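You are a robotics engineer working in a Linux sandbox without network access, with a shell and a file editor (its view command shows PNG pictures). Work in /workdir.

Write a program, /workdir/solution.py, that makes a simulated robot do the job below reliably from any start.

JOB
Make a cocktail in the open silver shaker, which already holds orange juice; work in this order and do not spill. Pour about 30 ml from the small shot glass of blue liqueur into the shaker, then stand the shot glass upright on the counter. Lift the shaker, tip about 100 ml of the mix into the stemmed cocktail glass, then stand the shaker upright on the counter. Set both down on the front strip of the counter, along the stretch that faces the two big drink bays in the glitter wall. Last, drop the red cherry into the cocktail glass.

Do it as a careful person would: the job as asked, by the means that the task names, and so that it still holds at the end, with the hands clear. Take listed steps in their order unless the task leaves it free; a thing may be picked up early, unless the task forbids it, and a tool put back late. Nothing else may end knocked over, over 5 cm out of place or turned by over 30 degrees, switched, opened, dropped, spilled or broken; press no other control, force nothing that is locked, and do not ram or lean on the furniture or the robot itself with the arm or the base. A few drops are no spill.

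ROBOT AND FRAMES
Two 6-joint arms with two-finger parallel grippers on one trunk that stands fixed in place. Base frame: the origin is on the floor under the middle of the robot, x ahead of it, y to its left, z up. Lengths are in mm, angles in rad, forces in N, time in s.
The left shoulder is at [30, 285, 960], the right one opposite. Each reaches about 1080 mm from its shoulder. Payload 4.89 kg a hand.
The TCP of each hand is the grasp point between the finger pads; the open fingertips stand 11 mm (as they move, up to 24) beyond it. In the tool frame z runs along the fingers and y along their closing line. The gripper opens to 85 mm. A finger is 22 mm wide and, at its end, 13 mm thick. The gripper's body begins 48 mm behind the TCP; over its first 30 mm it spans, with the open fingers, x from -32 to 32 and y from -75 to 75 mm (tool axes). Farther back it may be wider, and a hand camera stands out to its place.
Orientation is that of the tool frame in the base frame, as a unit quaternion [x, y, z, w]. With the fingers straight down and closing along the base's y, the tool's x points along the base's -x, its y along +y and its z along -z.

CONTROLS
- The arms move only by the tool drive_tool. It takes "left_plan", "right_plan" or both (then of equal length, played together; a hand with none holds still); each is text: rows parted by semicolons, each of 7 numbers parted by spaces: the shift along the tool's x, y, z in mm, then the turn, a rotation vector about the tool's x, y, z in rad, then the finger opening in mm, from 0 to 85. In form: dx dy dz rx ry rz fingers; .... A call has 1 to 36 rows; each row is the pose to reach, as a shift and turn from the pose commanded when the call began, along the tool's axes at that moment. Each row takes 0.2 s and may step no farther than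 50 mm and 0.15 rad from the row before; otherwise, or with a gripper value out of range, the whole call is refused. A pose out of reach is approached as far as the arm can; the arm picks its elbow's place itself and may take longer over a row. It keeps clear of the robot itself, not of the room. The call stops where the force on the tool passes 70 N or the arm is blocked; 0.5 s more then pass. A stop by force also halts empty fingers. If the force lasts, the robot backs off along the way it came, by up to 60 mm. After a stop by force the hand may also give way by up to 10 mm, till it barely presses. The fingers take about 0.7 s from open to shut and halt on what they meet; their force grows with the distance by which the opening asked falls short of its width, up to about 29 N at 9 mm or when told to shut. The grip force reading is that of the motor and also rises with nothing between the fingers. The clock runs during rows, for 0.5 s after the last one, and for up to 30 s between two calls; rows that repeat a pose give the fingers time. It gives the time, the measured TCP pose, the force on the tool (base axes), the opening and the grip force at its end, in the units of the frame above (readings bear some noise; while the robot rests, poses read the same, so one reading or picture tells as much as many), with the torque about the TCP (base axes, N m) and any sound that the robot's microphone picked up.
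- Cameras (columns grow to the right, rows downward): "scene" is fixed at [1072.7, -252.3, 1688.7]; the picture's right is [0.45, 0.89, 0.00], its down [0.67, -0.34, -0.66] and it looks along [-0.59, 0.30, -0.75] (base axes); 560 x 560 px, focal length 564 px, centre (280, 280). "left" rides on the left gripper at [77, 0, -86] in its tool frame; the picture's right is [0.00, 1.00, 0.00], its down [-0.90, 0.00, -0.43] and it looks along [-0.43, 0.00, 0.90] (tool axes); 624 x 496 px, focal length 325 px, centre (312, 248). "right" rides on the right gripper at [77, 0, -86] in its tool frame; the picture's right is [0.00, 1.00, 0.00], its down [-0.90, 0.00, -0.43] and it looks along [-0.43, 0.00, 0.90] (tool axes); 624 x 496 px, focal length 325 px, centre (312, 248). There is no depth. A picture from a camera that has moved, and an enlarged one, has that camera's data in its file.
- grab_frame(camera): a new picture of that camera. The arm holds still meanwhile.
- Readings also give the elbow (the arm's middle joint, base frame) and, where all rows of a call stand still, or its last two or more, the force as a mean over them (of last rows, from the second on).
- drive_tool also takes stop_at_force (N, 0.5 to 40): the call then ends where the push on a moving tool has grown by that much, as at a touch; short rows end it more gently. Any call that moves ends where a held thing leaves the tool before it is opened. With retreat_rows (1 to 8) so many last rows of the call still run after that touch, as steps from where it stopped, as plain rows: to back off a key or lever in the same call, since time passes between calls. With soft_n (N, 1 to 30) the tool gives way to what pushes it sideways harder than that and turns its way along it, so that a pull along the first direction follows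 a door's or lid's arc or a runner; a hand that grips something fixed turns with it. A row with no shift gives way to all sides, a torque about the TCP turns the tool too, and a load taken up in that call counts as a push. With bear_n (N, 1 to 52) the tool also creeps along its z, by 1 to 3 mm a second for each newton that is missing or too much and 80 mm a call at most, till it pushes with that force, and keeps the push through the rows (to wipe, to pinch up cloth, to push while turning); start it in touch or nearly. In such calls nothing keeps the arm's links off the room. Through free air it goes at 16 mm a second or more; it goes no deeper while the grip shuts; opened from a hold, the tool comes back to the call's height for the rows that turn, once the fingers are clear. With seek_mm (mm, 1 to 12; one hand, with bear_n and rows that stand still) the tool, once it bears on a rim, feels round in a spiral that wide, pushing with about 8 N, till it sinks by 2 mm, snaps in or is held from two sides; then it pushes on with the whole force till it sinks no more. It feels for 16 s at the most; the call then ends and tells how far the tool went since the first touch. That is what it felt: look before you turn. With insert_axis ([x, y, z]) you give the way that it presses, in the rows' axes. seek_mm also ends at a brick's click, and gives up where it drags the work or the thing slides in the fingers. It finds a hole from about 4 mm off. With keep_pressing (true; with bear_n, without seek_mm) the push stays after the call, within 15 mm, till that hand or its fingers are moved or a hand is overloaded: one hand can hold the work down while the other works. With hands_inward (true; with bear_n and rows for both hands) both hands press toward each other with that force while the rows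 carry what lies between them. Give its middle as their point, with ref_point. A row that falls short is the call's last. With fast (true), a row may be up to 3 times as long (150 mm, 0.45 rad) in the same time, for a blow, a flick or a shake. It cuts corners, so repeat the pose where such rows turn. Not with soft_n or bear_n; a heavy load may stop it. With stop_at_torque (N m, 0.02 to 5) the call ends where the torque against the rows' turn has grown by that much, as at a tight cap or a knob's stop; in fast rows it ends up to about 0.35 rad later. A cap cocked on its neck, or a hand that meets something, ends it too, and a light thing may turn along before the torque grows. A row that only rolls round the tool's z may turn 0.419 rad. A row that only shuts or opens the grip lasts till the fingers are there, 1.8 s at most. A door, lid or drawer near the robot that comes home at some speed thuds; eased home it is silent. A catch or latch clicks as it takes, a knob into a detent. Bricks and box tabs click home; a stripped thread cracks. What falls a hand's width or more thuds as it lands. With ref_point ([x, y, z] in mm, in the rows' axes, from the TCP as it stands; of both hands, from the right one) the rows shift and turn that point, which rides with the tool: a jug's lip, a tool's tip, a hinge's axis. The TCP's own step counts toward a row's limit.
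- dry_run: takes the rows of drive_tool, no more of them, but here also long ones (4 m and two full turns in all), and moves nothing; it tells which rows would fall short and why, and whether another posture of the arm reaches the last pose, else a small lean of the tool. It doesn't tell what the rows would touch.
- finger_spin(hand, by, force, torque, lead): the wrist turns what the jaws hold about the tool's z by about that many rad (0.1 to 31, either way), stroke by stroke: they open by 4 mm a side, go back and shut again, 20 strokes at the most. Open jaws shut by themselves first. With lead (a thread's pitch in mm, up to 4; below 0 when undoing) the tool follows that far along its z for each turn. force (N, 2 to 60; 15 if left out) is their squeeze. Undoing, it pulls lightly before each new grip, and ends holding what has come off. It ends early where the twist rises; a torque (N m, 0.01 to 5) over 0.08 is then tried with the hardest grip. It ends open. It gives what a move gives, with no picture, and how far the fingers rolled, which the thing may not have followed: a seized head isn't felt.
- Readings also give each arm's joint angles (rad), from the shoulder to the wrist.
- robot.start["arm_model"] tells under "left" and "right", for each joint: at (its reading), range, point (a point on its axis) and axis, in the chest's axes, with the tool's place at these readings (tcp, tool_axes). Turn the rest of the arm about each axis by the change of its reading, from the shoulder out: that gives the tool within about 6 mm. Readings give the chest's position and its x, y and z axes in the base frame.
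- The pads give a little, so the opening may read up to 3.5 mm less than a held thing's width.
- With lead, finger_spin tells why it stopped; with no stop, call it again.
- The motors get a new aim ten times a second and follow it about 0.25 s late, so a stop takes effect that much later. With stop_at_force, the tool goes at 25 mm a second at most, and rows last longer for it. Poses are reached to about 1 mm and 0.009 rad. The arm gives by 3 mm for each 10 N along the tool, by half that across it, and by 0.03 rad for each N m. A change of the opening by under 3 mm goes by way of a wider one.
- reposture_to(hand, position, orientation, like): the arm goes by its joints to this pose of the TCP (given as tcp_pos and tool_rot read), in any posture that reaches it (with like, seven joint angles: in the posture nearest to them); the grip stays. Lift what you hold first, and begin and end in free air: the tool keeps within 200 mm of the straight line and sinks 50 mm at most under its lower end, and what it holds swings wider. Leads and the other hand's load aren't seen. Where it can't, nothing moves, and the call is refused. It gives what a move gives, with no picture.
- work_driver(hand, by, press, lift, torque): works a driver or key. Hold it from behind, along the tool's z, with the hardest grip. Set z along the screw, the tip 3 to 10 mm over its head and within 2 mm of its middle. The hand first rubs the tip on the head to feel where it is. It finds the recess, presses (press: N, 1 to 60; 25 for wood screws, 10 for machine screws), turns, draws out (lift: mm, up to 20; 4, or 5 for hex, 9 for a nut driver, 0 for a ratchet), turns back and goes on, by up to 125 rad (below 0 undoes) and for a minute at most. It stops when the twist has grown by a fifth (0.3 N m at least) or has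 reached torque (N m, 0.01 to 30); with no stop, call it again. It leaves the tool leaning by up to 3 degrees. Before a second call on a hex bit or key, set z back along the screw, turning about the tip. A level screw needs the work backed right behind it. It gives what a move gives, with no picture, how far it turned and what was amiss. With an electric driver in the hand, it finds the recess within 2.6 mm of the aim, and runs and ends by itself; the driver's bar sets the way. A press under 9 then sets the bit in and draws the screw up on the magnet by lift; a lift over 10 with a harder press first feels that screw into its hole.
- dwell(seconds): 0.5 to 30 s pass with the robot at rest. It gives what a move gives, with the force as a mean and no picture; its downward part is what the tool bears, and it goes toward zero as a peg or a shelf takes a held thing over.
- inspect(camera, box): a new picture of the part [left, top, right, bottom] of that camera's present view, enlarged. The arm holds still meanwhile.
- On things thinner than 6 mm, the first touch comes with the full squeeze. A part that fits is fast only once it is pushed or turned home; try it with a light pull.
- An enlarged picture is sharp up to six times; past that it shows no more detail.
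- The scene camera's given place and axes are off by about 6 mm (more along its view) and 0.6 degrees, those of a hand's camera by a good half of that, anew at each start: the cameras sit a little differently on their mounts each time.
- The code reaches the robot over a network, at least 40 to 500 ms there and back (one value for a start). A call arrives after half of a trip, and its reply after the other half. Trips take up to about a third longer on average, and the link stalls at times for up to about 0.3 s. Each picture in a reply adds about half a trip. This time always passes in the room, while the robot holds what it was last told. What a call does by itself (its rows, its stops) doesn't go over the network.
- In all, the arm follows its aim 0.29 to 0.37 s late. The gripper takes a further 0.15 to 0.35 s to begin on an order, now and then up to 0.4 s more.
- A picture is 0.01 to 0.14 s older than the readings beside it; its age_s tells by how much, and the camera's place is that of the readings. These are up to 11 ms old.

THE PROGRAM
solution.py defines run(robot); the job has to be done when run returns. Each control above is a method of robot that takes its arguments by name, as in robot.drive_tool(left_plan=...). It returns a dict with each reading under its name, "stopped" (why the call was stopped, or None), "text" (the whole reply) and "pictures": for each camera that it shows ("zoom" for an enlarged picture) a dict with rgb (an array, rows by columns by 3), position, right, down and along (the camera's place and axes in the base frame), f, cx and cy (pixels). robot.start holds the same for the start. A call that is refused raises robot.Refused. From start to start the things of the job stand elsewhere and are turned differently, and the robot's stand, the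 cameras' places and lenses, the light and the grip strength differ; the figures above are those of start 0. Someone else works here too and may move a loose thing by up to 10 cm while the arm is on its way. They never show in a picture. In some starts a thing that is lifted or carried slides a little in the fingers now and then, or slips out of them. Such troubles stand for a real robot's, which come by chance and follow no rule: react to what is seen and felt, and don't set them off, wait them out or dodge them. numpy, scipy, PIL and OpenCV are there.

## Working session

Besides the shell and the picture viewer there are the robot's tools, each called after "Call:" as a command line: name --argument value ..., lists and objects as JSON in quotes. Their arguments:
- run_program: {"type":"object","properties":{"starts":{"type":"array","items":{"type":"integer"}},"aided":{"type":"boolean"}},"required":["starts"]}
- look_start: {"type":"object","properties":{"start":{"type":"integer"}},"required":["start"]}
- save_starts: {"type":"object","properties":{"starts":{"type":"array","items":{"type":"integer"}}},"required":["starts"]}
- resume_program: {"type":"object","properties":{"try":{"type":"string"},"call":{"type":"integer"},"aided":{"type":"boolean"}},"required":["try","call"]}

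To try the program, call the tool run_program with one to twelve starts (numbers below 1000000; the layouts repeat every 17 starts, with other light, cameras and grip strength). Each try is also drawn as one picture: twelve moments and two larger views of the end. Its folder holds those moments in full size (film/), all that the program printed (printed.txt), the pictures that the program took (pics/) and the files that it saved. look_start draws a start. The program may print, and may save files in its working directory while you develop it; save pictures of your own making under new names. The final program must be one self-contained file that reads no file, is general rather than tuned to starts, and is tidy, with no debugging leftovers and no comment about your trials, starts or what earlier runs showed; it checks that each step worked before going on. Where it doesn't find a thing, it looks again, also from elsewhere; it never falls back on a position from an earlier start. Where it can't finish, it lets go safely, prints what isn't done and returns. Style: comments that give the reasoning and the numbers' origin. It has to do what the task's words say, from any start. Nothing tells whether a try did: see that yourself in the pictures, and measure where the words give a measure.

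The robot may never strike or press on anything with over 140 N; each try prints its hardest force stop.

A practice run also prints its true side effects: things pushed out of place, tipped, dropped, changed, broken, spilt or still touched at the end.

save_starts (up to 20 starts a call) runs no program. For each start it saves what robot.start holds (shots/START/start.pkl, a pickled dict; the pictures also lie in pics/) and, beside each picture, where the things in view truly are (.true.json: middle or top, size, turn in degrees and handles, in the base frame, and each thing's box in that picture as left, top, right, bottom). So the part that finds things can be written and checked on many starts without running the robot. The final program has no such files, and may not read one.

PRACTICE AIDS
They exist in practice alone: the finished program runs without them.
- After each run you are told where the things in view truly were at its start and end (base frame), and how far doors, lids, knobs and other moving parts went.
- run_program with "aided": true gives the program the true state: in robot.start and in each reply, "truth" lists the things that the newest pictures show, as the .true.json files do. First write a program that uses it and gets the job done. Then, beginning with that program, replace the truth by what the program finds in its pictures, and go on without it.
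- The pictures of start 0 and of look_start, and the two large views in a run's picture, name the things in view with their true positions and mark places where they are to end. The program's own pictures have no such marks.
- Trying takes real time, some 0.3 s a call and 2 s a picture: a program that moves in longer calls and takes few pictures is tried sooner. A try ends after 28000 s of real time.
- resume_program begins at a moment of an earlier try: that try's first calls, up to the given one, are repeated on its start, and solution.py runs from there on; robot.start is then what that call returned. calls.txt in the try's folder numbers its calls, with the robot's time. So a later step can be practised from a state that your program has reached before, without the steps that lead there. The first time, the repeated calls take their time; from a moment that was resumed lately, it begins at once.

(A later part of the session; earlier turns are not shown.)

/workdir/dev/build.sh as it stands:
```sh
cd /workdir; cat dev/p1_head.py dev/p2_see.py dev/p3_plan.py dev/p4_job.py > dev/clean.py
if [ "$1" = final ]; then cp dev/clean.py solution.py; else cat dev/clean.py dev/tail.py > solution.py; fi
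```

```bash
cd /workdir && cat dev/p4_job.py; cat dev/tail.py
```

```text
# ------------------------------------------------------------------- the arms

class Upset(Exception):
    """Something went otherwise than planned; the step can be taken up again."""


def eased(leg, step, swing):
    """The rows of a leg, starting and ending at rest, at most step mm and swing rad apart."""
    move, length, angle = leg
    count = max(2, math.ceil(1.5 * max(length / step, angle / swing)))
    return [move(t * t * (3 - 2 * t)) for t in np.arange(1, count + 1) / count]


class Arm:
    """One arm: where it is told to be, what it holds, and what its camera sees."""

    def __init__(self, job, side):
        self.job, self.side = job, side
        self.asked, self.load, self.mount = OPEN, None, np.zeros(3)
        self.aim = self.measured

    def read(self, name):
        return self.job.readings[f"{self.side}_{name}"]

    @property
    def measured(self):
        return Pose(np.array(self.read("tcp_pos")), Rotation.from_quat(self.read("tool_rot")).as_matrix())

    @property
    def setup(self):
        return Setup(self.side, self.read("joint angles")[5] < 0, self.read("gripper_width"), self.load)

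    @property
    def other(self):
        return self.job.arms["right" if self.side == "left" else "left"]

    @property
    def balls(self):
        return arm_balls(self.setup, self.aim)

    @property
    def azimuth(self):
        """Where the fingers point, seen from above, as the held thing's own x axis tells."""
        x = self.aim.R @ self.load.rot[:, 0]
        return math.atan2(x[1], x[0])

    def rows(self, poses):
        p, rot = self.aim
        return ";".join(" ".join(f"{v:.5f}" for v in (
            *(rot.T @ (pose.p - p)), *Rotation.from_matrix(rot.T @ pose.R).as_rotvec(), self.asked))
            for pose in poses)

    def arrive(self, goal):
        """Note where a call ended; True if that is at its goal.

        Rows count from the pose last commanded, which is not reported. The goal and
        the reading differ by about 1 mm at random, so the two are blended.
        """
        move, length, angle = between(goal, self.measured)
        there = length < 5 and angle < 0.035
        self.aim = move(0.3) if there else self.measured
        return there

    def follow(self, poses, **options):
        """Drive through rows; returns why it stopped, if a stop was asked for."""
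        for k in range(0, len(poses), 36):
            rows = poses[k:k + 36]
            reply = self.job.call("drive_tool", **{f"{self.side}_plan": self.rows(rows)}, **options)
            there = self.arrive(rows[-1])
            if reply["stopped"]:
                self.aim = self.measured
            self.check_load()
            if reply["stopped"] and options:
                return reply["stopped"]
            if reply["stopped"] or not there:
                raise Upset(f"the {self.side} arm fell short: {reply['stopped']}")
        return None

    def check_load(self):
        """The fingers press on toward the opening asked, and get there once they are empty."""
        if self.load and self.read("gripper_width") < self.asked + 1.5:
            kind, foot = self.load.kind, self.aim.p + self.aim.R @ self.load.offset
            self.load, self.job.bar.things[kind] = None, foot[:2]
            raise Upset(f"the {kind} slipped out")

    def travel(self, legs, step=None):
        """Drive along legs, ending each call at rest.

        With a vessel the peak is 130 mm/s; starting and stopping then tips the
        liquid by under 6 degrees, and the full shot glass has 16 to spare.
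        """
        gentle = self.load is not None and self.load.kind != CHERRY
        step, swing = step or (26 if gentle else 45), 0.11 if gentle else 0.14
        call = []
        for move, length, angle in legs:
            pieces = math.ceil(len(eased((move, length, angle), step, swing)) / 35)
            for k in range(pieces):
                rows = eased((lambda t: move((k + t) / pieces), length / pieces, angle / pieces), step, swing)
                if len(call) + len(rows) > 36:
                    self.follow(call)
                    call = []
                call += rows
        self.follow(call)

    def straight(self, *stops, step=None):
        self.travel([between(a, b) for a, b in zip((self.aim, *stops), stops)], step)

    def go(self, goal, skip=()):
        """Move to a pose round whatever is in the way, sending the other arm off if it is."""
        legs = self.job.bar.route(self.setup, self.aim, goal, skip, self.other.balls)
        if legs is None and not self.other.load and not self.other.parked:
            self.other.park()
            legs = self.job.bar.route(self.setup, self.aim, goal, skip, self.other.balls)
        if legs is None:
            raise Upset(f"no free way for the {self.side} arm")
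        self.travel(legs)

    @property
    def parked(self):
        return np.linalg.norm(self.aim.p - park_pose(self.side, self.setup.flipped).p) < 20

    def park(self):
        if not self.parked:
            goal = park_pose(self.side, self.setup.flipped)
            legs = self.job.bar.route(self.setup, self.aim, goal, (), self.other.balls)
            if legs is None:
                raise Upset(f"no free way back for the {self.side} arm")
            self.travel(legs)

    def posture(self, flipped):
        """Turn the wrist over, at the parking place: the tool swings up to 200 mm wide."""
        if self.setup.flipped == flipped:
            return
        self.park()
        goal = park_pose(self.side, flipped)
        joints = np.insert(solve_arm(self.side, flipped, goal)[0], 2, 0.0)
        self.job.call("reposture_to", hand=self.side, position=goal.p.tolist(),
                      orientation=Rotation.from_matrix(goal.R).as_quat().tolist(), like=joints.tolist())
        if not self.arrive(goal) or self.setup.flipped != flipped:
            raise Upset(f"the {self.side} wrist did not turn over")

    def fingers(self, opening):
        self.asked = opening
        self.follow([self.aim] * 5)

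    def view_of(self, picture):
        """A picture just taken by this hand, with the mount's error taken out and the hand masked."""
        p, rot = self.measured
        view = View(picture, rot @ self.mount)
        for part in hand_parts(round(self.read("gripper_width")))[:9]:
            middle = part.mean(axis=0)
            view.hide(p + (part + 1.5 * np.sign(part - middle)) @ rot.T)
        return view

    def look(self, past_load=True):
        view = self.view_of(self.job.call("grab_frame", camera=self.side)["pictures"][self.side])
        if self.load and past_load:
            view.hide(load_points(self.load, self.measured))
        return view

    def look_closely(self, point, half):
        """An enlarged picture reaching half mm to each side of a point."""
        p, rot = self.measured
        x, y, z = rot.T @ (point - p) - CAMERA
        sine, cosine = math.sin(CAMERA_LEAN), math.cos(CAMERA_LEAN)
        lens = self.job.robot.start["pictures"][self.side]
        scale = lens["f"] / (cosine * z - sine * x)
        u, v, k = lens["cx"] + scale * y, lens["cy"] - scale * (cosine * x + sine * z), scale * half
        rows, columns = lens["rgb"].shape[:2]
        box = np.clip([u - k, v - 0.8 * k, u + k, v + 0.8 * k], 0, [columns, rows, columns, rows])
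        reply = self.job.call("inspect", camera=self.side, box=[int(b) for b in box])
        return self.view_of(reply["pictures"]["zoom"])


# -------------------------------------------------------------------- the job

# Places from which both hands look over the counter: (x, y, z, pitch) left and right.
# From the last the right camera looks level, at the wall. The second tour is
# for what the first did not show.
TOURS = [[((590, 380, 1230, 75), (590, -340, 1230, 75)),
          ((750, 170, 1190, 80), (750, -150, 1190, 80)),
          ((590, 170, 1230, 75), (620, -170, 1230, 28))],
         [((520, 200, 1260, 82), (520, -120, 1260, 82)),
          ((740, 480, 1200, 75), (740, -420, 1200, 75)),
          ((660, 300, 1230, 70), (600, -20, 1200, 32))]]


class Job:
    def __init__(self, robot):
        self.robot, self.readings = robot, dict(robot.start)
        self.arms = {side: Arm(self, side) for side in ("left", "right")}
        self.bar = None
        self.shot_had = None  # ml in the shot glass before pouring
        self.poured = {SHOT: 0.0, SHAKER: 0.0}
        self.enough = set()  # the vessels that have been poured from as asked

    def call(self, name, **arguments):
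        reply = getattr(self.robot, name)(**arguments)
        self.readings.update(reply)
        return reply

    def holder(self, kind):
        return next((arm for arm in self.arms.values() if arm.load and arm.load.kind == kind), None)

    # ---- finding things

    def move_both(self, goals):
        legs = [between(arm.aim, goal) for arm, goal in zip(self.arms.values(), goals)]
        pace = max(leg[1] for leg in legs), max(leg[2] for leg in legs)
        plans = {f"{side}_plan": arm.rows(eased((leg[0], *pace), 45, 0.14))
                 for (side, arm), leg in zip(self.arms.items(), legs)}
        self.call("drive_tool", **plans)
        for arm, goal in zip(self.arms.values(), goals):
            arm.arrive(goal)

    def survey(self):
        """Look the counter over with both hands, calibrate their cameras and map what is there."""
        arms = list(self.arms.values())
        shots = {arm: [(arm.view_of(self.robot.start["pictures"][arm.side]), arm.measured)] for arm in arms}
        edge = bays = None
        for tour in TOURS:
            for stop in tour:
                self.move_both([Pose(np.array(s[:3], float), tool_rot(0, rad(s[3]), False)) for s in stop])
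                for arm in arms:
                    shots[arm].append((arm.look(), arm.measured))
            wall = shots[self.arms["right"]].pop()[0]
            for arm in arms:
                error = mount_error([view for view, _ in shots[arm][::-1]], *shots[arm][-1][1])
                arm.mount = arm.mount + error
                for view, pose in shots[arm]:
                    view.position += pose.R @ error
            views = [view for arm in arms for view, _ in shots[arm]]
            edge, bays = front_edge(views) or edge, bays or bay_stretch(wall)
            if edge is None or bays is None:
                continue
            self.bar = Bar(edge, bays)
            for kind in (SHOT, SHAKER, GLASS, CHERRY):
                xy = find(views, kind, self.bar.low, self.bar.high, 1.5)
                if xy is not None:
                    self.bar.things[kind] = xy
            if len(self.bar.things) == 4:
                break
        if self.bar is None:
            raise GiveUp("the counter's edge or the drink bays were not found")
        self.bar.map_clutter(views)
        self.move_both([park_pose(arm.side, False) for arm in arms])

    def spot(self, view, kind):
        """Bring a thing's place up to date from one near picture; how far it was off, or None."""
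        was = self.bar.things[kind]
        xy = find([view], kind, was - 130, was + 130, 1.0)  # things get moved by up to 100 mm
        if xy is None:
            return None
        self.bar.things[kind] = xy
        return float(np.linalg.norm(xy - was))

    def search(self, kind):
        """Look for a thing from above with a free hand: round its last place, then all along."""
        bar = self.bar
        middle = (bar.low + bar.high) / 2
        was = bar.things.get(kind, middle)
        rounds = [[was + d for d in ((0, 0), (-40, 90), (-40, -90))],
                  [np.array([x, y]) for y in (350, 50, -300) for x in (bar.edge + 100, bar.edge + 280)]]
        for places in rounds:
            views = []
            for xy in places:
                free = sorted((arm for arm in self.arms.values() if not arm.load),
                              key=lambda arm: (arm.side == "left") != (xy[1] > 0))
                for arm, elevation in [(a, e) for a in free for e in (65, 52, 40)]:
                    pose = camera_pose(at(xy, 60), bearing(arm.side, xy), rad(elevation), 400, arm.setup.flipped)
                    if bar.room(arm.setup, [pose], (), arm.other.balls) > 20:
                        arm.go(pose)
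                        views.append(arm.look())
                        break
            xy = find(views, kind, bar.low, bar.high, 1.5) if views else None
            if xy is not None:
                bar.things[kind] = xy
                return
        raise GiveUp(f"the {kind} is not to be seen standing on the counter")

    # ---- taking and setting down

    def rivals(self):
        """For each arm, the other one as it stands when parked."""
        return {side: arm_balls(arm.other.setup, park_pose(arm.other.side, arm.other.setup.flipped))
                for side, arm in self.arms.items()}

    def take(self, kind):
        """Grasp a thing and lift it off the counter; returns the arm."""
        if self.holder(kind):
            return self.holder(kind)
        for needed in (kind, SHAKER if kind == SHOT else GLASS):
            if needed not in self.bar.things:
                self.search(needed)
        for _ in range(5):
            grasp = self.bar.best_grasp(kind, self.rivals())
            if grasp is None:
                raise GiveUp(f"no hand can get at the {kind}")
            arm = self.arms[grasp.setup.side]
            arm.other.park()
            arm.asked = grasp.setup.opening
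            arm.posture(grasp.setup.flipped)
            arm.go(grasp.look)
            was = self.bar.things[kind]
            off = self.spot(arm.look(), kind)
            if off is None:
                self.search(kind)
            elif off < 8:
                break
        else:
            raise Upset(f"the {kind} does not stay put")
        shift = np.append(self.bar.things[kind] - was, 0)
        arm.straight(*[shifted(pose, shift) for pose in self.bar.way_in(grasp)[1:]], step=22)
        # 29 N for the vessels; for the cherry 6 mm short of its width, some 18 N.
        arm.fingers(14.0 if kind == CHERRY else 0.0)
        width = 2 * radius(kind, (arm.aim.p[2] - COUNTER) + (12 if kind == SHOT else 0))
        if not width - 4.5 < arm.read("gripper_width") < width + 3.5:
            arm.fingers(grasp.setup.opening)
            arm.straight(*self.bar.way_in(grasp)[-2::-1])
            raise Upset(f"the fingers did not shut on the {kind}")
        arm.load = grasp.load
        del self.bar.things[kind]
        arm.straight(shifted(arm.aim, 40 * UP), step=14)
        return arm

    def stand(self, arm):
        """Stand the held vessel on the strip, let go and draw back."""
        kind = arm.load.kind
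        pose = self.bar.best_stand(arm.setup, arm.aim.p[:2], arm.azimuth, self.rivals()[arm.side])
        if pose is None:
            raise GiveUp(f"there is no free spot for the {kind}")
        arm.go(shifted(pose, 40 * UP))
        arm.straight(shifted(pose, 16 * UP), step=14)
        # The last of the way is felt, in case the vessel has slid in the fingers.
        if not arm.follow([shifted(pose, z * UP) for z in np.arange(13, -9, -3)], stop_at_force=2.5):
            raise Upset(f"the {kind} did not meet the counter")
        self.bar.things[kind] = (arm.aim.p + arm.aim.R @ arm.load.offset)[:2]
        arm.load = None
        arm.fingers(OPEN)
        back = shifted(arm.aim, -75 * arm.aim.R[:, 2])
        arm.straight(back, *([shifted(back, 105 * UP)] if kind == SHAKER else []), step=25)

    def see_standing(self, kind, arm):
        """Whether a vessel stands upright on the strip: its rim is level and at its height."""
        if arm is None or self.spot(arm.look(), kind) is None:
            self.search(kind)
        return self.bar.on_strip(self.bar.things[kind])

    def serve(self, kind, pour):
        """Pour from a vessel, unless that is done, and stand it on the strip."""
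        if kind not in self.enough:
            pour(self.take(kind))
            self.enough.add(kind)
        arm = self.holder(kind)
        if arm:
            self.stand(arm)
        if not self.see_standing(kind, arm):
            self.take(kind)
            raise Upset(f"the {kind} is not on the strip")

    # ---- pouring

    def plan_pour(self, arm):
        merit, pour = self.bar.best_pour(arm.setup, self.rivals()[arm.side], arm.azimuth)
        if merit < -15:
            raise GiveUp(f"there is no room to pour from the {arm.load.kind}")
        return pour

    def tip(self, arm, pour, start, end, rate, hold=0):
        """Tilt at rate rad a second, easing off at the end, then stay for hold rows."""
        count = max(2, math.ceil(1.25 * abs(end - start) / (0.2 * rate)))
        share = np.interp(np.arange(1, count + 1) / count, (0, 0.1, 0.75, 0.9, 1), (0, 0.06, 0.86, 0.975, 1))
        tilts = list(start + share * (end - start)) + [end] * hold
        arm.follow(self.bar.pour_poses(arm.load, pour, tilts))

    def shot_ml(self, arm):
        p, rot = arm.measured
        level = shot_level(arm.look(past_load=False), p + rot @ arm.load.offset, rot @ arm.load.rot)
        if level is None:
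            raise Upset("no liqueur is to be seen in the shot glass")
        return upright_ml(HOLLOW[SHOT], level)

    def over_shaker(self, arm):
        """Carry the shot glass to 60 mm over the shaker, from where the camera sees the whole rim."""
        pour = None
        for _ in range(5):
            pour = pour or self.plan_pour(arm)
            arm.go(shifted(self.bar.pour_poses(arm.load, pour, [0.0])[0], 60 * UP))
            off = self.spot(arm.look(), SHAKER)
            if off is None:
                self.search(SHAKER)
                arm.other.park()
            elif off < 8:
                return pour
            pour = None
        raise Upset("the shaker does not stay put")

    def pour_shot(self, arm):
        """Tilt until just the rest stays in the glass, and check by the level that is left."""
        has = self.shot_ml(arm)
        self.shot_had = self.shot_had or has
        tilt = tilt_keeping(SHOT, self.shot_had - SHOT_ML)
        for _ in range(3):
            self.poured[SHOT] = self.shot_had - has
            if self.poured[SHOT] > SHOT_ML - 4:
                return
            pour = self.over_shaker(arm)
            upright = self.bar.pour_poses(arm.load, pour, [0.0])[0]
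            arm.straight(upright, step=16)
            self.tip(arm, pour, 0.0, tilt, rad(14), hold=8)
            self.tip(arm, pour, tilt, 0.0, rad(25), hold=5)  # the last drops fall from its foot
            arm.straight(shifted(upright, 40 * UP), step=16)
            has = self.shot_ml(arm)
            short = SHOT_ML - (self.shot_had - has)
            tilt = min(tilt_keeping(SHOT, kept_ml(SHOT, tilt) - short), SHOT_TILT_MOST)
        self.poured[SHOT] = self.shot_had - has

    def watch_glass(self, watcher):
        """Look at the cocktail glass: how far it was off its place (None if unseen), and the ml in it."""
        view = watcher.look_closely(at(self.bar.things[GLASS], height(GLASS) - 10), 130)
        off = self.spot(view, GLASS)
        level = None if off is None else bowl_level(view, self.bar.things[GLASS])
        return off, 0.0 if level is None else upright_ml(BOWL, level)

    def over_glass(self, arm):
        """Set the other hand to watch the cocktail glass, and bring the shaker's lip over that."""
        watcher = arm.other
        for _ in range(5):
            pour = self.plan_pour(arm)
            poses = self.bar.pour_poses(arm.load, pour, np.radians((0, 30, 55, 70, 85)))
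            post = self.bar.best_watch(watcher.setup, np.vstack([arm_balls(arm.setup, p) for p in poses + [arm.aim]]))
            if post is None:
                raise GiveUp("there is no place from which to watch the cocktail glass")
            watcher.go(post)
            off = self.watch_glass(watcher)[0]
            if off is None:
                self.search(GLASS)
            elif off < 12:
                arm.go(self.bar.pour_poses(arm.load, pour, [0.0])[0])
                self.tip(arm, pour, 0.0, TILT_CLEAR, rad(22))
                was = self.bar.things[GLASS]
                off, self.poured[SHAKER] = self.watch_glass(watcher)
                if off is not None and off < 8:
                    return pour
                now, self.bar.things[GLASS] = self.bar.things[GLASS], was
                self.tip(arm, pour, TILT_CLEAR, 0.0, rad(22))
                self.bar.things[GLASS] = now
        raise Upset("the cocktail glass does not stay put")

    def pour_drink(self, arm):
        """Tilt in steps, each worth at most what is still missing, reading the level after each."""
        pour, tilt, watcher = self.over_glass(arm), TILT_CLEAR, arm.other
        for _ in range(10):
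            missing = DRINK_ML - self.poured[SHAKER]
            if missing < 4 or tilt >= SHAKER_TILT_MOST:
                break
            # Until the drink shows, the lip may still be dry or just wetted: go on by 70 ml.
            # From then on the shaker gives what its shape says; stop a little short at first.
            portion = 70 if self.poured[SHAKER] == 0 else missing if missing < 25 else 0.9 * missing
            aim = min(tilt_keeping(SHAKER, kept_ml(SHAKER, tilt) - portion), SHAKER_TILT_MOST)
            self.tip(arm, pour, tilt, aim, rad(9 if aim < rad(68) else 3.5), hold=4 if aim < rad(68) else 10)
            tilt, was = aim, self.bar.things[GLASS]
            off, ml = self.watch_glass(watcher)
            now, self.bar.things[GLASS] = self.bar.things[GLASS], was
            if off is None or off > 12:
                self.tip(arm, pour, tilt, 0.0, rad(22))
                self.bar.things[GLASS] = now
                raise Upset("the cocktail glass is not where it was")
            self.poured[SHAKER] = ml
        self.tip(arm, pour, tilt, TILT_CLEAR, rad(18), hold=4)
        self.tip(arm, pour, TILT_CLEAR, 0.0, rad(22))
        self.poured[SHAKER] = self.watch_glass(watcher)[1] or self.poured[SHAKER]

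    # ---- the cherry

    def garnish(self):
        arm = self.take(CHERRY)
        for _ in range(5):
            merit, drop = self.bar.best_drop(arm.setup, self.rivals()[arm.side])
            if merit < -15:
                raise GiveUp("the cocktail glass is out of reach")
            # From back along the fingers the camera sees the rim beyond the tips.
            was = self.bar.things[GLASS]
            arm.go(shifted(drop, 70 * UP))
            off = self.spot(arm.look(), GLASS)
            if off is None:
                self.search(GLASS)
                arm.other.park()
            elif off < 8:
                break
        else:
            raise Upset("the cocktail glass does not stay put")
        drop = shifted(drop, np.append(self.bar.things[GLASS] - was, 0))
        arm.straight(drop, step=16)
        arm.load = None
        arm.fingers(36.0)
        arm.straight(shifted(drop, 90 * UP), step=25)
        arm.look()

    # ---- the whole

    def attempt(self, step):
        """Do a step, taking it up again after a slip, a missed grasp or a stop."""
        for _ in range(5):
            try:
                return step()
            except (Upset, self.robot.Refused) as upset:
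                print(f"Trying again: {upset}.")
        raise GiveUp("it went wrong five times")

    def wind_up(self):
        """Put down what is held, and take the hands away."""
        for arm in self.arms.values():
            try:
                if arm.load and arm.load.kind != CHERRY:
                    self.stand(arm)
                arm.park()
            except (GiveUp, Upset, self.robot.Refused) as trouble:
                print(f"The {arm.side} hand could not be cleared: {trouble}.")


def run(robot):
    job = Job(robot)
    steps = [("looking over the counter", job.survey),
             ("pouring the liqueur and standing the shot glass", lambda: job.serve(SHOT, job.pour_shot)),
             ("pouring the drink and standing the shaker", lambda: job.serve(SHAKER, job.pour_drink)),
             ("dropping in the cherry", job.garnish)]
    for k, (_, step) in enumerate(steps):
        try:
            job.attempt(step)
        except GiveUp as reason:
            print(f"Not done, because {reason}: " + "; ".join(name for name, _ in steps[k:]) + ".")
            break
    if job.bar:
        job.wind_up()
    print(f"Poured {job.poured[SHOT]:.0f} ml of liqueur and {job.poured[SHAKER]:.0f} ml of the mix.")


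# ---- development log (not part of the final program)
import pickle, time, sys
_LOG, _N = open("log.txt", "w"), [0]
def _log(*a): print(*a, file=_LOG, flush=True)
def _r(x, n=1): return np.round(np.asarray(x, float), n).tolist()
_call = Job.call
_NAMES = {SHOT: "shot glass", SHAKER: "cocktail shaker", GLASS: "cocktail glass", CHERRY: "cocktail cherry"}
_TRUTH = {}
def _logged(self, name, **kw):
    reply = _call(self, name, **kw); _N[0] += 1
    f, who = sys._getframe(1), []
    while f and f.f_code.co_name != "attempt": who.append(f.f_code.co_name); f = f.f_back
    who = [w for w in who if w[0] not in "<_"][::-1]
    side = kw.get("camera") or kw.get("hand") or ("left" if "left_plan" in kw else "right")
    extra = ""
    if "pictures" in reply and reply["pictures"]:
        for t in reply.get("truth") or []:
            for k, n in _NAMES.items():
                if t["name"] == n:
                    if k in _TRUTH and not self.holder(k) and np.linalg.norm(np.subtract(t["centre"], _TRUTH[k]["centre"])) > 2.5 and not _TRUTH[k].get("held"):
                        extra += f" MOVED {k} {_TRUTH[k]['centre']}->{t['centre']}"
                    _TRUTH[k] = dict(t, held=bool(self.holder(k)))
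                    a = self.holder(k)
                    if a:
                        p, R = a.measured
                        c = p + R @ (a.load.offset + a.load.rot[:, 2] * height(k) / 2)
                        ax = (R @ a.load.rot)
                        extra += f" HELD {k} err {_r(ax.T @ (t['centre'] - c))} tilt {t['tilt']} vs {math.degrees(math.acos(min(1, ax[2, 2]))):.0f}"
        pic = list(reply["pictures"].values())[0]
        pickle.dump(dict(pic=pic, side=side, who=who, truth=reply.get("truth"), read={k: v for k, v in self.readings.items() if k not in ("pictures", "arm_model", "truth")},
                         mounts={s: a.mount for s, a in self.arms.items()}, loads={s: a.load and tuple(a.load) for s, a in self.arms.items()},
                         things=dict(self.bar.things) if self.bar else None), open(f"v{_N[0]:03d}.pkl", "wb"))
    a = self.arms.get(side)
    _log(_N[0], reply["clock"], f"[{time.time() - _T0:.0f}]", name[:5], side[0], "/".join(who[1:] if who[:1] == ["serve"] else who), a and _r(a.measured.p, 0), a and a.read("gripper_width"), reply["stopped"] or "", reply.get("sound") or "", extra,
         *[l for l in reply["text"].split("\n") if "heard" in l or "sound" in l or "thud" in l])
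    return reply
Job.call = _logged
def _trace(cls, name, show):
    old = getattr(cls, name)
    def new(self, *a, **k):
        t = time.process_time(); out = old(self, *a, **k); _log("   #", name, show(self, out, *a), f"cpu {time.process_time() - t:.1f}"); return out
    setattr(cls, name, new)
_trace(Job, "spot", lambda s, o, v, k: (k, o and round(o, 1), _r(s.bar.things[k]), "err", _r(s.bar.things[k] - _TRUTH[k]["centre"][:2]) if k in _TRUTH else None))
_trace(Job, "shot_ml", lambda s, o, a: round(o, 1))
_trace(Job, "watch_glass", lambda s, o, a: round(o[1], 1))
_trace(Job, "plan_pour", lambda s, o, a: (_r(np.degrees(o[:2]), 0), o[2]))
_trace(Job, "survey", lambda s, o: (s.bar.edge, _r(s.bar.bays), {k: _r(v) for k, v in s.bar.things.items()}, [(k, _r(v, 0)) for k, v in s.bar.others], [_r(a.mount) for a in s.arms.values()]))
_trace(Job, "tip", lambda s, o, a, p, x, y, *r: _r(np.degrees([x, y])))
_trace(Bar, "best_grasp", lambda s, o, k, r: o and (k, o.setup.side, _r(o.pose.p, 0), _r(o.pose.R[:, 2], 2), round(s.grasp_merit(o, r[o.setup.side]), 1)))
_T0 = time.time()
```

```bash
cd /workdir && cat dev/t_bay.py dev/t_see.py dev/mont.py tab.py; cat shots/0/pics/*scene*.true.json | head -c 3000; ls shots/0 shots/0/pics; nproc
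```

```text
import sys,glob,pickle,time,json
exec(open('dev/p1_head.py').read()+open('dev/p2_see.py').read())
L=lambda f:pickle.load(open(f,'rb'))
out=[]
for d in sorted(glob.glob('runs/007*')):
    view=View(L(d+'/l2.pkl'))
    grid = Grid((1300, view.position[1] - 400), (3000, view.position[1] + 400), 10.0)
    depth = np.median(view.sample(view.grey, grid.points(0)), axis=1); print(depth[::8].round(), bay_stretch(view))
    y = np.arange(-1200.0, 1800.0, 5.0)
    yy, zz = np.meshgrid(y, COUNTER + np.arange(700.0, -50, -5.0))
    out.append(view.sample(view.grey, np.stack([np.full_like(yy, 2150), yy, zz], axis=-1)))
cv2.imwrite('pics/m.png',np.vstack([np.hstack(out[:2]),np.hstack(out[2:4]),np.hstack(out[4:])]))
import sys,glob,pickle,time,json
exec(open('dev/p1_head.py').read()+open('dev/p2_see.py').read())
L=lambda f:pickle.load(open(f,'rb'))
def box(x,y,z): return np.array([[a,b,c] for a in x for b in y for c in z],float)
def mk(p,read,h,err):
    R=Rotation.from_quat(read[h+'_tool_rot']).as_matrix(); P=np.array(read[h+'_tcp_pos'])
    v=View(p,R@err)
    for s in (1,-1):
        for b in (box((-13,13),(41*s,58*s),(13,-28)),box((-20,20),(30*s,80*s),(-22,-60))): v.hide(P+b@R.T)
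    v.hide(P+box((-38,38),(-50,50),(-48,-70))@R.T)
    return v,P,R
out=[]
for d in sorted(glob.glob('runs/007*')):
    st=L(d+'/start.pkl'); T={t['name']:t for t in st['truth']}; views=[]; print(d); t0=time.time()
    for h in ['left','right']:
        raw=[(L(f'{d}/{h[0]}{k}.pkl')) for k in range(2)]; raw=[(p,p['read']) for p in raw]+[(st['pictures'][h],st)]
        vs=[mk(p,r,h,np.zeros(3)) for p,r in raw]
        e=mount_error([v[0] for v in vs],*vs[0][1:]); print('  ',h,e.round(1),[(v[2].T@(v[0].position-v[1])).round(1) for v in vs])
        views+=[mk(p,r,h,e)[0] for p,r in raw]
        if h=='left': p=L(d+'/l2.pkl'); wall=mk(p,p['read'],h,e)[0]
    edge=front_edge(views); f=T['bar counter front']['top']; print('   edge',edge-(f[0]-180),'bays',np.subtract(bay_stretch(wall) or (0,0),f[1]))
    lo,hi=np.array([edge-10,-560]),np.array([edge+480,680]); g=Grid(lo,hi,1.5)
    for k,n in [(SHOT,'shot glass'),(SHAKER,'cocktail shaker'),(GLASS,'cocktail glass'),(CHERRY,'cocktail cherry')]:
        xy=find(views,k,lo,hi,1.5); print('  ',k,None if xy is None else (xy-T[n]['centre'][:2]).round(1),[round(s,2) for _,s in peaks(rim_scores(views,k,g),g,.1,30,3)] if k!=CHERRY else '',end=';')
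    print()
    for k in ['tumbler','jigger']: print('  ',k,[(*xy.round().astype(int).tolist(),round(s,2)) for xy,s in peaks(rim_scores(views,k,g),g,.15,30,5)])
    g=Grid(lo,hi,2.); H,seen=low_clutter(views,g); out.append(np.where(seen,255-H*4-50*(H>0),128).astype(np.uint8)); print('  ',time.time()-t0)
cv2.imwrite('pics/m.png',np.vstack([np.hstack(out[:2]),np.hstack(out[2:4]),np.hstack(out[4:])]))
import sys
from PIL import Image
out,cols,sc=sys.argv[1],int(sys.argv[2]),float(sys.argv[3]); fs=sys.argv[4:]
ims=[Image.open(f).convert('RGB') for f in fs]; ims=[i.resize((int(i.width*sc),int(i.height*sc)),Image.LANCZOS) for i in ims]
w=max(i.width for i in ims);h=max(i.height for i in ims)
M=Image.new('RGB',(w*cols,h*((len(ims)+cols-1)//cols)))
for k,i in enumerate(ims): M.paste(i,(k%cols*w,k//cols*h))
M.save(out)
import json,pickle,glob,numpy as np
from PIL import Image
for s in range(17):
    T={}
    for f in glob.glob(f'shots/{s}/pics/*.true.json'):
        for t in json.load(open(f))['things']: T.setdefault(t['name'],{}).update(t)
    d=pickle.load(open(f'shots/{s}/start.pkl','rb'))
    print(s,' | '.join(f"{k.split()[-1] if 'shot' not in k else 'shot'} {T[k].get('centre',T[k].get('top'))} {T[k].get('size')}" +(f" yaw {T[k].get('yaw')}" if 'top' in T[k] else '') for k in sorted(T)))
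    print('    ',d['left_tcp_pos'],d['right_tcp_pos'],d['pictures']['scene']['position'],d['pictures']['scene']['f'],d['pictures']['left']['f'],d['pictures']['right']['f'],d['chest position'])
for cam in ['scene','left','right']:
    ims=[Image.fromarray(pickle.load(open(f'shots/{s}/start.pkl','rb'))['pictures'][cam]['rgb']) for s in range(17)]
    w,h=ims[0].size
    for k in range(2):
        M=Image.new('RGB',(w*3,h*3))
        for i,im in enumerate(ims[k*9:k*9+9]): M.paste(im,(i%3*w,i//3*h))
        M.save(f'pics/m_{cam}{k}.png')
{"time_s": 0.0, "things": [{"name": "shot glass", "centre": [620.0, 270.0, 850.0], "size": [50.0, 49.0, 60.0], "yaw": -95.0, "tilt": 0, "foot_top_z": [820.0, 880.0], "box": [406, 290, 435, 328]}, {"name": "cocktail shaker", "centre": [631.0, 150.0, 903.0], "size": [83.0, 81.0, 165.0], "yaw": 101.0, "tilt": 0, "foot_top_z": [820.0, 985.0], "box": [349, 272, 403, 362]}, {"name": "bar counter front", "top": [780.0, 300.0, 820.0], "size": [1440.0, 360.0], "yaw": -90.0}, {"name": "cocktail glass", "centre": [717.0, -71.0, 890.0], "size": [103.0, 100.0, 140.0], "yaw": 85.0, "tilt": 0, "foot_top_z": [820.0, 960.0], "handles": [[717.0, -71.0, 872.0]], "box": [243, 367, 315, 461]}, {"name": "cocktail cherry", "centre": [745.0, -190.0, 829.0], "size": [21.0, 20.0, 19.0], "yaw": 44.0, "tilt": 0, "foot_top_z": [820.0, 839.0], "box": [211, 478, 225, 494]}]}shots/0:
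pics
start.pkl

shots/0/pics:
000_left.json
000_left.png
000_left.true.json
000_right.json
000_right.png
000_right.true.json
000_scene.json
000_scene.png
000_scene.true.json
2
```

Call:
run_program --starts '[0]' --aided true

```text
start 0: the program crashed; ended at 3 s after 2 calls; force stops 0; side effects: none; picture: runs/008_start0/film.png
truly, at the start (base frame, mm): shot glass middle [620.0, 270.0, 850.0], turned -95.0 degrees; cocktail shaker middle [631.0, 150.0, 903.0], turned 101.0 degrees; bar counter front top [780.0, 300.0, 820.0], turned -90.0 degrees; cocktail glass middle [717.0, -71.0, 890.0], turned 85.0 degrees; cocktail cherry middle [745.0, -190.0, 829.0], turned 44.0 degrees
truly, at the end (base frame, mm): shot glass middle [620.0, 270.0, 850.0], turned -95.0 degrees; cocktail shaker middle [631.0, 150.0, 903.0], turned 101.0 degrees; bar counter front top [780.0, 300.0, 820.0], turned -90.0 degrees; cocktail glass middle [717.0, -71.0, 890.0], turned 85.0 degrees; cocktail cherry middle [745.0, -190.0, 829.0], turned 44.0 degrees; soda button middle [715.0, -490.0, 861.0], slid to -0.0 (shut 0.0, open 4.0); cola button middle [715.0, -549.0, 861.0], slid to -0.0 (shut 0.0, open 4.0)
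truly, parts that move: soda button slides from 0 (shut) to 4 (open) mm: -0 at the start, -0 to -0 on the way, -0 at the end; cola button slides from 0 (shut) to 4 (open) mm: -0 at the start, -0 to -0 on the way, -0 at the end
Traceback (most recent call last):
  File "solution.py", line 1390, in run
    job.attempt(step)
    ~~~~~~~~~~~^^^^^^
  File "solution.py", line 1366, in attempt
    return step()
  File "solution.py", line 1439, in new
    t = time.process_time(); out = old(self, *a, **k); _log("   #", name, show(self, out, *a), f"cpu {time.process_time() - t:.1f}"); return out
                                   ~~~^^^^^^^^^^^^^^^
  File "solution.py", line 1085, in survey
    shots[arm].append((arm.look(), arm.measured))
                       ~~~~~~~~^^
  File "solution.py", line 1016, in look
    view = self.view_of(self.job.call("grab_frame", camera=self.side)["pictures"][self.side])
                        ~~~~~~~~~~~~~^^^^^^^^^^^^^^^^^^^^^^^^^^^^^^^^
  File "solution.py", line 1432, in _logged
    _log(_N[0], reply["clock"], f"[{time.time() - _T0:.0f}]", name[:5], side[0], "/".join(who[1:] if who[:1] == ["serve"] else who), a and _r(a.measured.p, 0), a and a.read("gripper_width"), reply["stopped"] or "", reply.get("sound") or "", extra,
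                ~~~~~^^^^^^^^^
KeyError: 'clock'
```

```bash
cd /workdir && sed -i 's/_log(_N\[0\], reply\["clock"\]/_log(_N[0], self.readings["clock"]/' dev/tail.py && sh dev/build.sh && wc -l solution.py dev/*.py && python - <<'E'
import pickle,glob
p=pickle.load(open('runs/007_start1/l1.pkl','rb')); print(p.keys()); print(p['read'].keys())
E
```

```text
  1448 solution.py
    92 dev/base.py
  1396 dev/clean.py
     8 dev/mont.py
    95 dev/p1_head.py
   304 dev/p2_see.py
   461 dev/p3_plan.py
   536 dev/p4_job.py
    19 dev/rect.py
    12 dev/t_bay.py
    28 dev/t_see.py
    52 dev/tail.py
  4451 total
dict_keys(['position', 'right', 'down', 'along', 'f', 'cx', 'cy', 'age_s', 'rgb', 'truth', 'read'])
dict_keys(['stopped', 'text', 'clock', 'left_tcp_pos', 'left_tool_rot', 'left_ft_force', 'left_moment', 'left_gripper_width', 'left_gripper_force', 'left_joint angles', 'left_elbow', 'right_tcp_pos', 'right_tool_rot', 'right_ft_force', 'right_moment', 'right_gripper_width', 'right_gripper_force', 'right_joint angles', 'right_elbow', 'chest position', 'chest axes', 'truth', "left joints allow a turn about the tool's z of", "right joints allow a turn about the tool's z of", 'taken'])
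```

Call:
run_program --starts '[0]' --aided true

```text
start 0: the program ran to its end; ended at 61 s after 30 calls; force stops 0; side effects: shot glass is still touched; picture: runs/009_start0/film.png
truly, at the start (base frame, mm): shot glass middle [620.0, 270.0, 850.0], turned -95.0 degrees; cocktail shaker middle [631.0, 150.0, 903.0], turned 101.0 degrees; bar counter front top [780.0, 300.0, 820.0], turned -90.0 degrees; cocktail glass middle [717.0, -71.0, 890.0], turned 85.0 degrees; cocktail cherry middle [745.0, -190.0, 829.0], turned 44.0 degrees
truly, at the end (base frame, mm): shot glass middle [675.0, 371.0, 851.0], turned -90.0 degrees; cocktail shaker middle [631.0, 150.0, 903.0], turned 101.0 degrees; bar counter front top [780.0, 300.0, 820.0], turned -90.0 degrees; cocktail glass middle [717.0, -71.0, 890.0], turned 85.0 degrees; cocktail cherry middle [745.0, -190.0, 829.0], turned 44.0 degrees; bar spoon middle [855.0, 360.0, 824.0], turned -88.0 degrees; muddler middle [915.0, 380.0, 834.0], turned -93.0 degrees; top tool unit drawer middle [830.0, 228.0, 692.0], slid to 0.0 (shut 0.0, open 475.0); jigger middle [843.0, 115.0, 864.0], turned -90.0 degrees; second tool unit drawer middle [830.0, 228.0, 557.0], slid to 0.0 (shut 0.0, open 475.0); tumbler middle [858.0, 0.0, 866.0], turned -90.0 degrees; soda button middle [715.0, -490.0, 861.0], slid to -0.0 (shut 0.0, open 4.0)
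truly, parts that move: soda button slides from 0 (shut) to 4 (open) mm: -0 at the start, -0 to -0 on the way, -0 at the end; cola button slides from 0 (shut) to 4 (open) mm: -0 at the start, -0 to -0 on the way, -0 at the end; top tool unit drawer slides from 0 (shut) to 475 (open) mm: 0 at the start, 0 to 0 on the way, 0 at the end; second tool unit drawer slides from 0 (shut) to 475 (open) mm: 0 at the start, 0 to 0 on the way, 0 at the end
Trying again: no liqueur is to be seen in the shot glass.
Trying again: no liqueur is to be seen in the shot glass.
Trying again: no liqueur is to be seen in the shot glass.
Trying again: no liqueur is to be seen in the shot glass.
Trying again: no liqueur is to be seen in the shot glass.
Not done, because it went wrong five times: pouring the liqueur and standing the shot glass; pouring the drink and standing the shaker; dropping in the cherry.
The left hand could not be cleared: the left arm fell short: None.
Poured 0 ml of liqueur and 0 ml of the mix.
```

```bash
cd /workdir && cat runs/009_start0/log.txt; ls runs/009_start0 runs/009_start0/pics; tail -5 runs/009_start0/calls.txt | cut -c1-400
```

```text
1 2.6 [3] drive l new/survey/move_both [591.0, 380.0, 1231.0] 85.1   
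2 2.6 [5] grab_ l new/survey/look [591.0, 380.0, 1231.0] 85.1   
3 2.6 [7] grab_ r new/survey/look [589.0, -340.0, 1229.0] 85.4   
4 5.9 [10] drive l new/survey/move_both [751.0, 170.0, 1189.0] 85.1   
5 5.9 [12] grab_ l new/survey/look [751.0, 170.0, 1189.0] 85.1   
6 5.9 [13] grab_ r new/survey/look [750.0, -150.0, 1188.0] 85.4   
7 9.4 [16] drive l new/survey/move_both [591.0, 170.0, 1230.0] 85.1   
8 9.4 [17] grab_ l new/survey/look [591.0, 170.0, 1230.0] 85.1   
9 9.4 [19] grab_ r new/survey/look [619.0, -171.0, 1231.0] 85.4   
10 16.1 [28] drive l new/survey/move_both [449.0, 429.0, 1210.0] 85.1   
   # survey (574.0, [-375.0, 1035.0], {'shot glass': [619.4, 270.1], 'shaker': [630.4, 150.7], 'cocktail glass': [715.7, -69.7], 'cherry': [745.3, -189.2]}, [('tumbler', [857.0, 1.0]), ('tumbler', [868.0, -119.0]), ('tumbler', [857.0, -239.0]), ('jigger', [842.0, 116.0])], [[-3.4, -4.0, 4.7], [-3.5, -0.3, 1.2]]) cpu 2.9
   # best_grasp ('shot glass', 'left', [619.0, 270.0, 853.0], [0.48, -0.14, -0.87], 20.0) cpu 0.1
11 19.4 [32] drive l take/go/travel/follow [579.0, 281.0, 927.0] 85.1   
12 19.4 [33] grab_ l take/look [579.0, 281.0, 927.0] 85.1   
   # spot ('shot glass', 0.6, [618.9, 270.2], 'err', [-1.1, 0.2]) cpu 0.0
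13 21.8 [35] drive l take/straight/travel/follow [618.0, 270.0, 853.0] 85.1   
14 24.5 [41] drive l take/fingers/follow [618.0, 270.0, 853.0] 47.0   
15 26.9 [50] drive l take/straight/travel/follow [618.0, 272.0, 894.0] 47.9   
16 26.9 [52] grab_ l pour_shot/new/shot_ml/look [618.0, 272.0, 894.0] 47.9    HELD shot glass err [-0.1, -3.0, -29.7] tilt 7 vs 0
   # shot_ml 9.1 cpu 0.0
   # plan_pour ([-13.0, 0.0], 0.0) cpu 0.1
17 31.2 [64] drive l pour_shot/over_shaker/go/travel/follow [619.0, 154.0, 1082.0] 47.9   
18 31.2 [66] grab_ l pour_shot/over_shaker/look [619.0, 154.0, 1082.0] 47.9    HELD shot glass err [-0.2, -2.7, -29.3] tilt 6 vs 0
   # spot ('shaker', 1.0, [630.1, 149.7], 'err', [-0.9, -0.3]) cpu 0.0
19 33.6 [75] drive l pour_shot/straight/travel/follow [621.0, 152.0, 1023.0] 47.9   
20 41.6 [138] drive l pour_shot/new/tip/follow [616.0, 153.0, 1010.0] 47.9   
21 44.6 [159] drive l pour_shot/new/tip/follow [617.0, 154.0, 1010.0] 47.9   
   # tip [0.0, 86.0] cpu 0.1
22 50.9 [184] drive l pour_shot/new/tip/follow [620.0, 152.0, 1022.0] 47.9   
   # tip [86.0, 0.0] cpu 0.0
23 52.5 [194] drive l pour_shot/straight/travel/follow [620.0, 151.0, 1062.0] 47.9   
24 52.5 [199] grab_ l pour_shot/new/shot_ml/look [620.0, 151.0, 1062.0] 47.9    HELD shot glass err [1.1, -3.1, -28.5] tilt 7 vs 0
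25 52.5 [204] grab_ l pour_shot/new/shot_ml/look [620.0, 151.0, 1062.0] 47.9    HELD shot glass err [1.1, -3.1, -28.5] tilt 7 vs 0
26 52.5 [209] grab_ l pour_shot/new/shot_ml/look [620.0, 151.0, 1062.0] 47.9    HELD shot glass err [1.1, -3.1, -28.5] tilt 7 vs 0
27 52.5 [213] grab_ l pour_shot/new/shot_ml/look [620.0, 151.0, 1062.0] 47.9    HELD shot glass err [1.1, -3.1, -29.5] tilt 7 vs 0
28 52.5 [218] grab_ l pour_shot/new/shot_ml/look [620.0, 151.0, 1062.0] 47.9    HELD shot glass err [1.1, -3.1, -28.5] tilt 7 vs 0
29 59.3 [238] drive l run/wind_up/stand/go/travel/follow [674.0, 374.0, 892.0] 47.9   
30 60.7 [245] drive l run/wind_up/stand/straight/travel/follow [675.0, 374.0, 880.0] 47.9   
runs/009_start0:
calls.txt
film
film.png
log.txt
pics
printed.txt
solution.py
v002.pkl
v003.pkl
v005.pkl
v006.pkl
v008.pkl
v009.pkl
v012.pkl
v016.pkl
v018.pkl
v024.pkl
v025.pkl
v026.pkl
v027.pkl
v028.pkl

runs/009_start0/pics:
000_left.json
000_left.png
000_right.json
000_right.png
000_scene.json
000_scene.png
002_left.json
002_left.png
003_right.json
003_right.png
006_left.json
006_left.png
007_right.json
007_right.png
009_left.json
009_left.png
010_right.json
010_right.png
014_left.json
014_left.png
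019_left.json
019_left.png
022_left.json
022_left.png
031_left.json
031_left.png
032_left.json
032_left.png
033_left.json
033_left.png
034_left.json
034_left.png
035_left.json
035_left.png
26 53.4 s grab_frame
27 53.7 s grab_frame
28 54.0 s grab_frame
29 59.3 s drive_tool
30 60.7 s drive_tool
```

View /workdir/runs/009_start0/film.png

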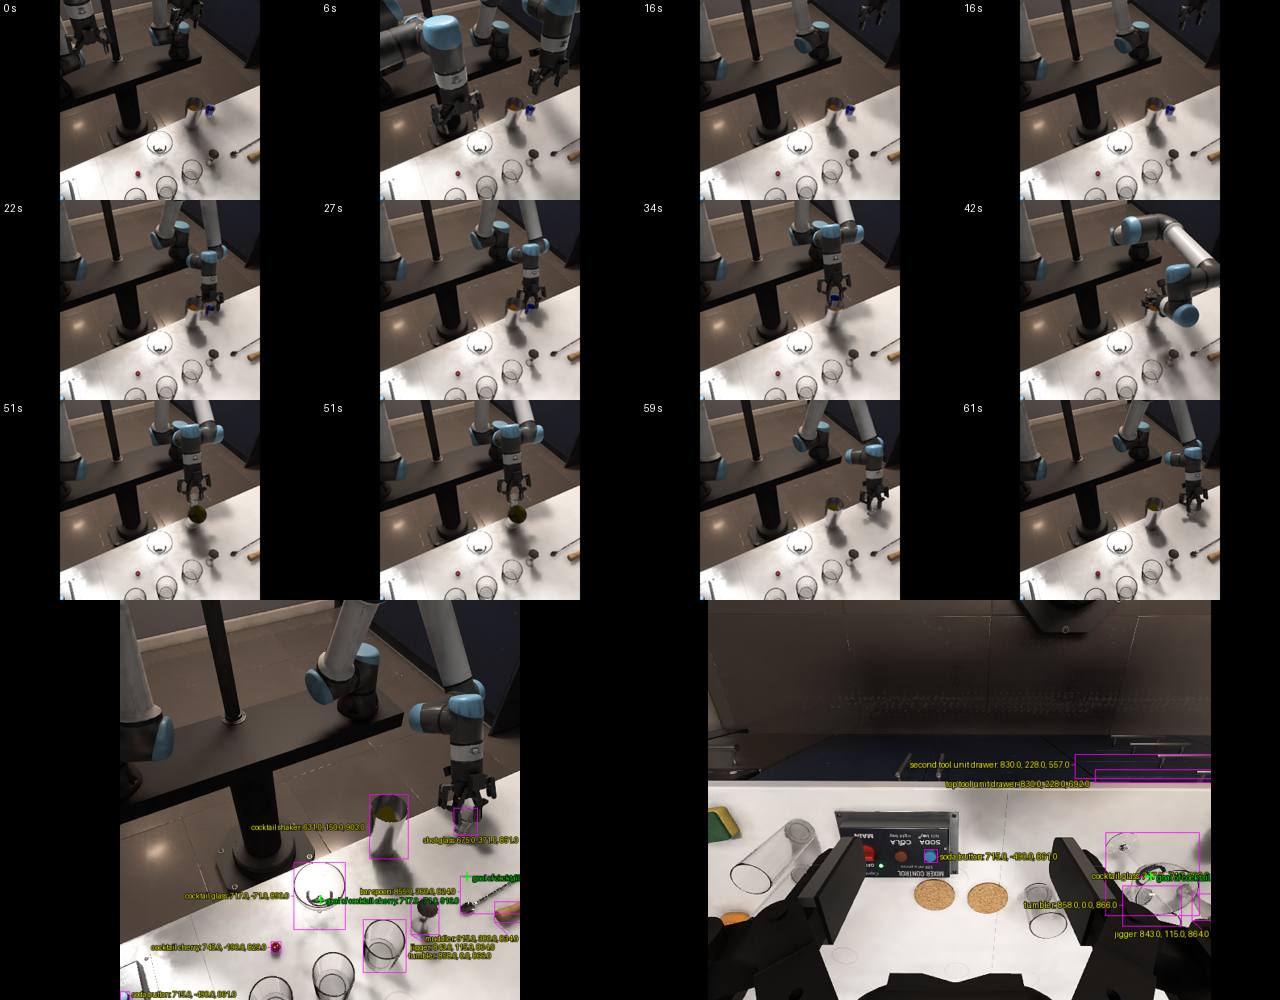

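```bash
cd /workdir && python dev/mont.py pics/m.png 2 1 runs/009_start0/pics/0{14,19,22,31}_left.png; cat runs/009_start0/calls.txt | head -20; python - <<'E'
import pickle
for n in (12,16,18,24):
    d=pickle.load(open(f'/workdir/runs/009_start0/v{n:03d}.pkl','rb'))
    print([t for t in d['truth'] if t['name']=='shot glass'], d['read']['left_tcp_pos'], d['read']['left_gripper_force'], d['read']['left_ft_force'], d['read']['text'][:600])
E
```

```text
1 2.6 s drive_tool
2 2.8 s grab_frame
3 3.1 s grab_frame
4 5.9 s drive_tool
5 6.1 s grab_frame
6 6.4 s grab_frame
7 9.4 s drive_tool
8 9.6 s grab_frame
9 9.9 s grab_frame
10 16.1 s drive_tool
11 19.4 s drive_tool
12 19.7 s grab_frame
13 21.8 s drive_tool
14 24.5 s drive_tool
15 26.9 s drive_tool
16 27.1 s grab_frame
17 31.2 s drive_tool
18 31.4 s grab_frame
19 33.6 s drive_tool
20 41.6 s drive_tool
[{'name': 'shot glass', 'centre': [620.0, 270.0, 850.0], 'size': [50.0, 49.0, 60.0], 'yaw': -95.0, 'tilt': 0, 'foot_top_z': [820.0, 880.0]}] [579.4, 281.1, 926.9] 0.0 [-0.3, 0.6, -0.6] taken
[{'name': 'shot glass', 'centre': [617.0, 269.0, 861.0], 'size': [50.0, 49.0, 60.0], 'yaw': -94.0, 'tilt': 7, 'foot_top_z': [828.0, 894.0]}] [617.9, 271.9, 893.7] 29.0 [-0.2, 0.0, -1.4] taken
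[{'name': 'shot glass', 'centre': [618.0, 151.0, 1050.0], 'size': [50.0, 49.0, 60.0], 'yaw': -90.0, 'tilt': 6, 'foot_top_z': [1017.0, 1083.0]}] [618.9, 153.5, 1082.3] 28.8 [0.4, 0.6, -0.4] taken
[{'name': 'shot glass', 'centre': [620.0, 148.0, 1030.0], 'size': [50.0, 49.0, 60.0], 'yaw': -90.0, 'tilt': 7, 'foot_top_z': [996.0, 1063.0]}] [619.7, 151.4, 1061.5] 28.6 [0.1, -0.2, -0.2] taken
```

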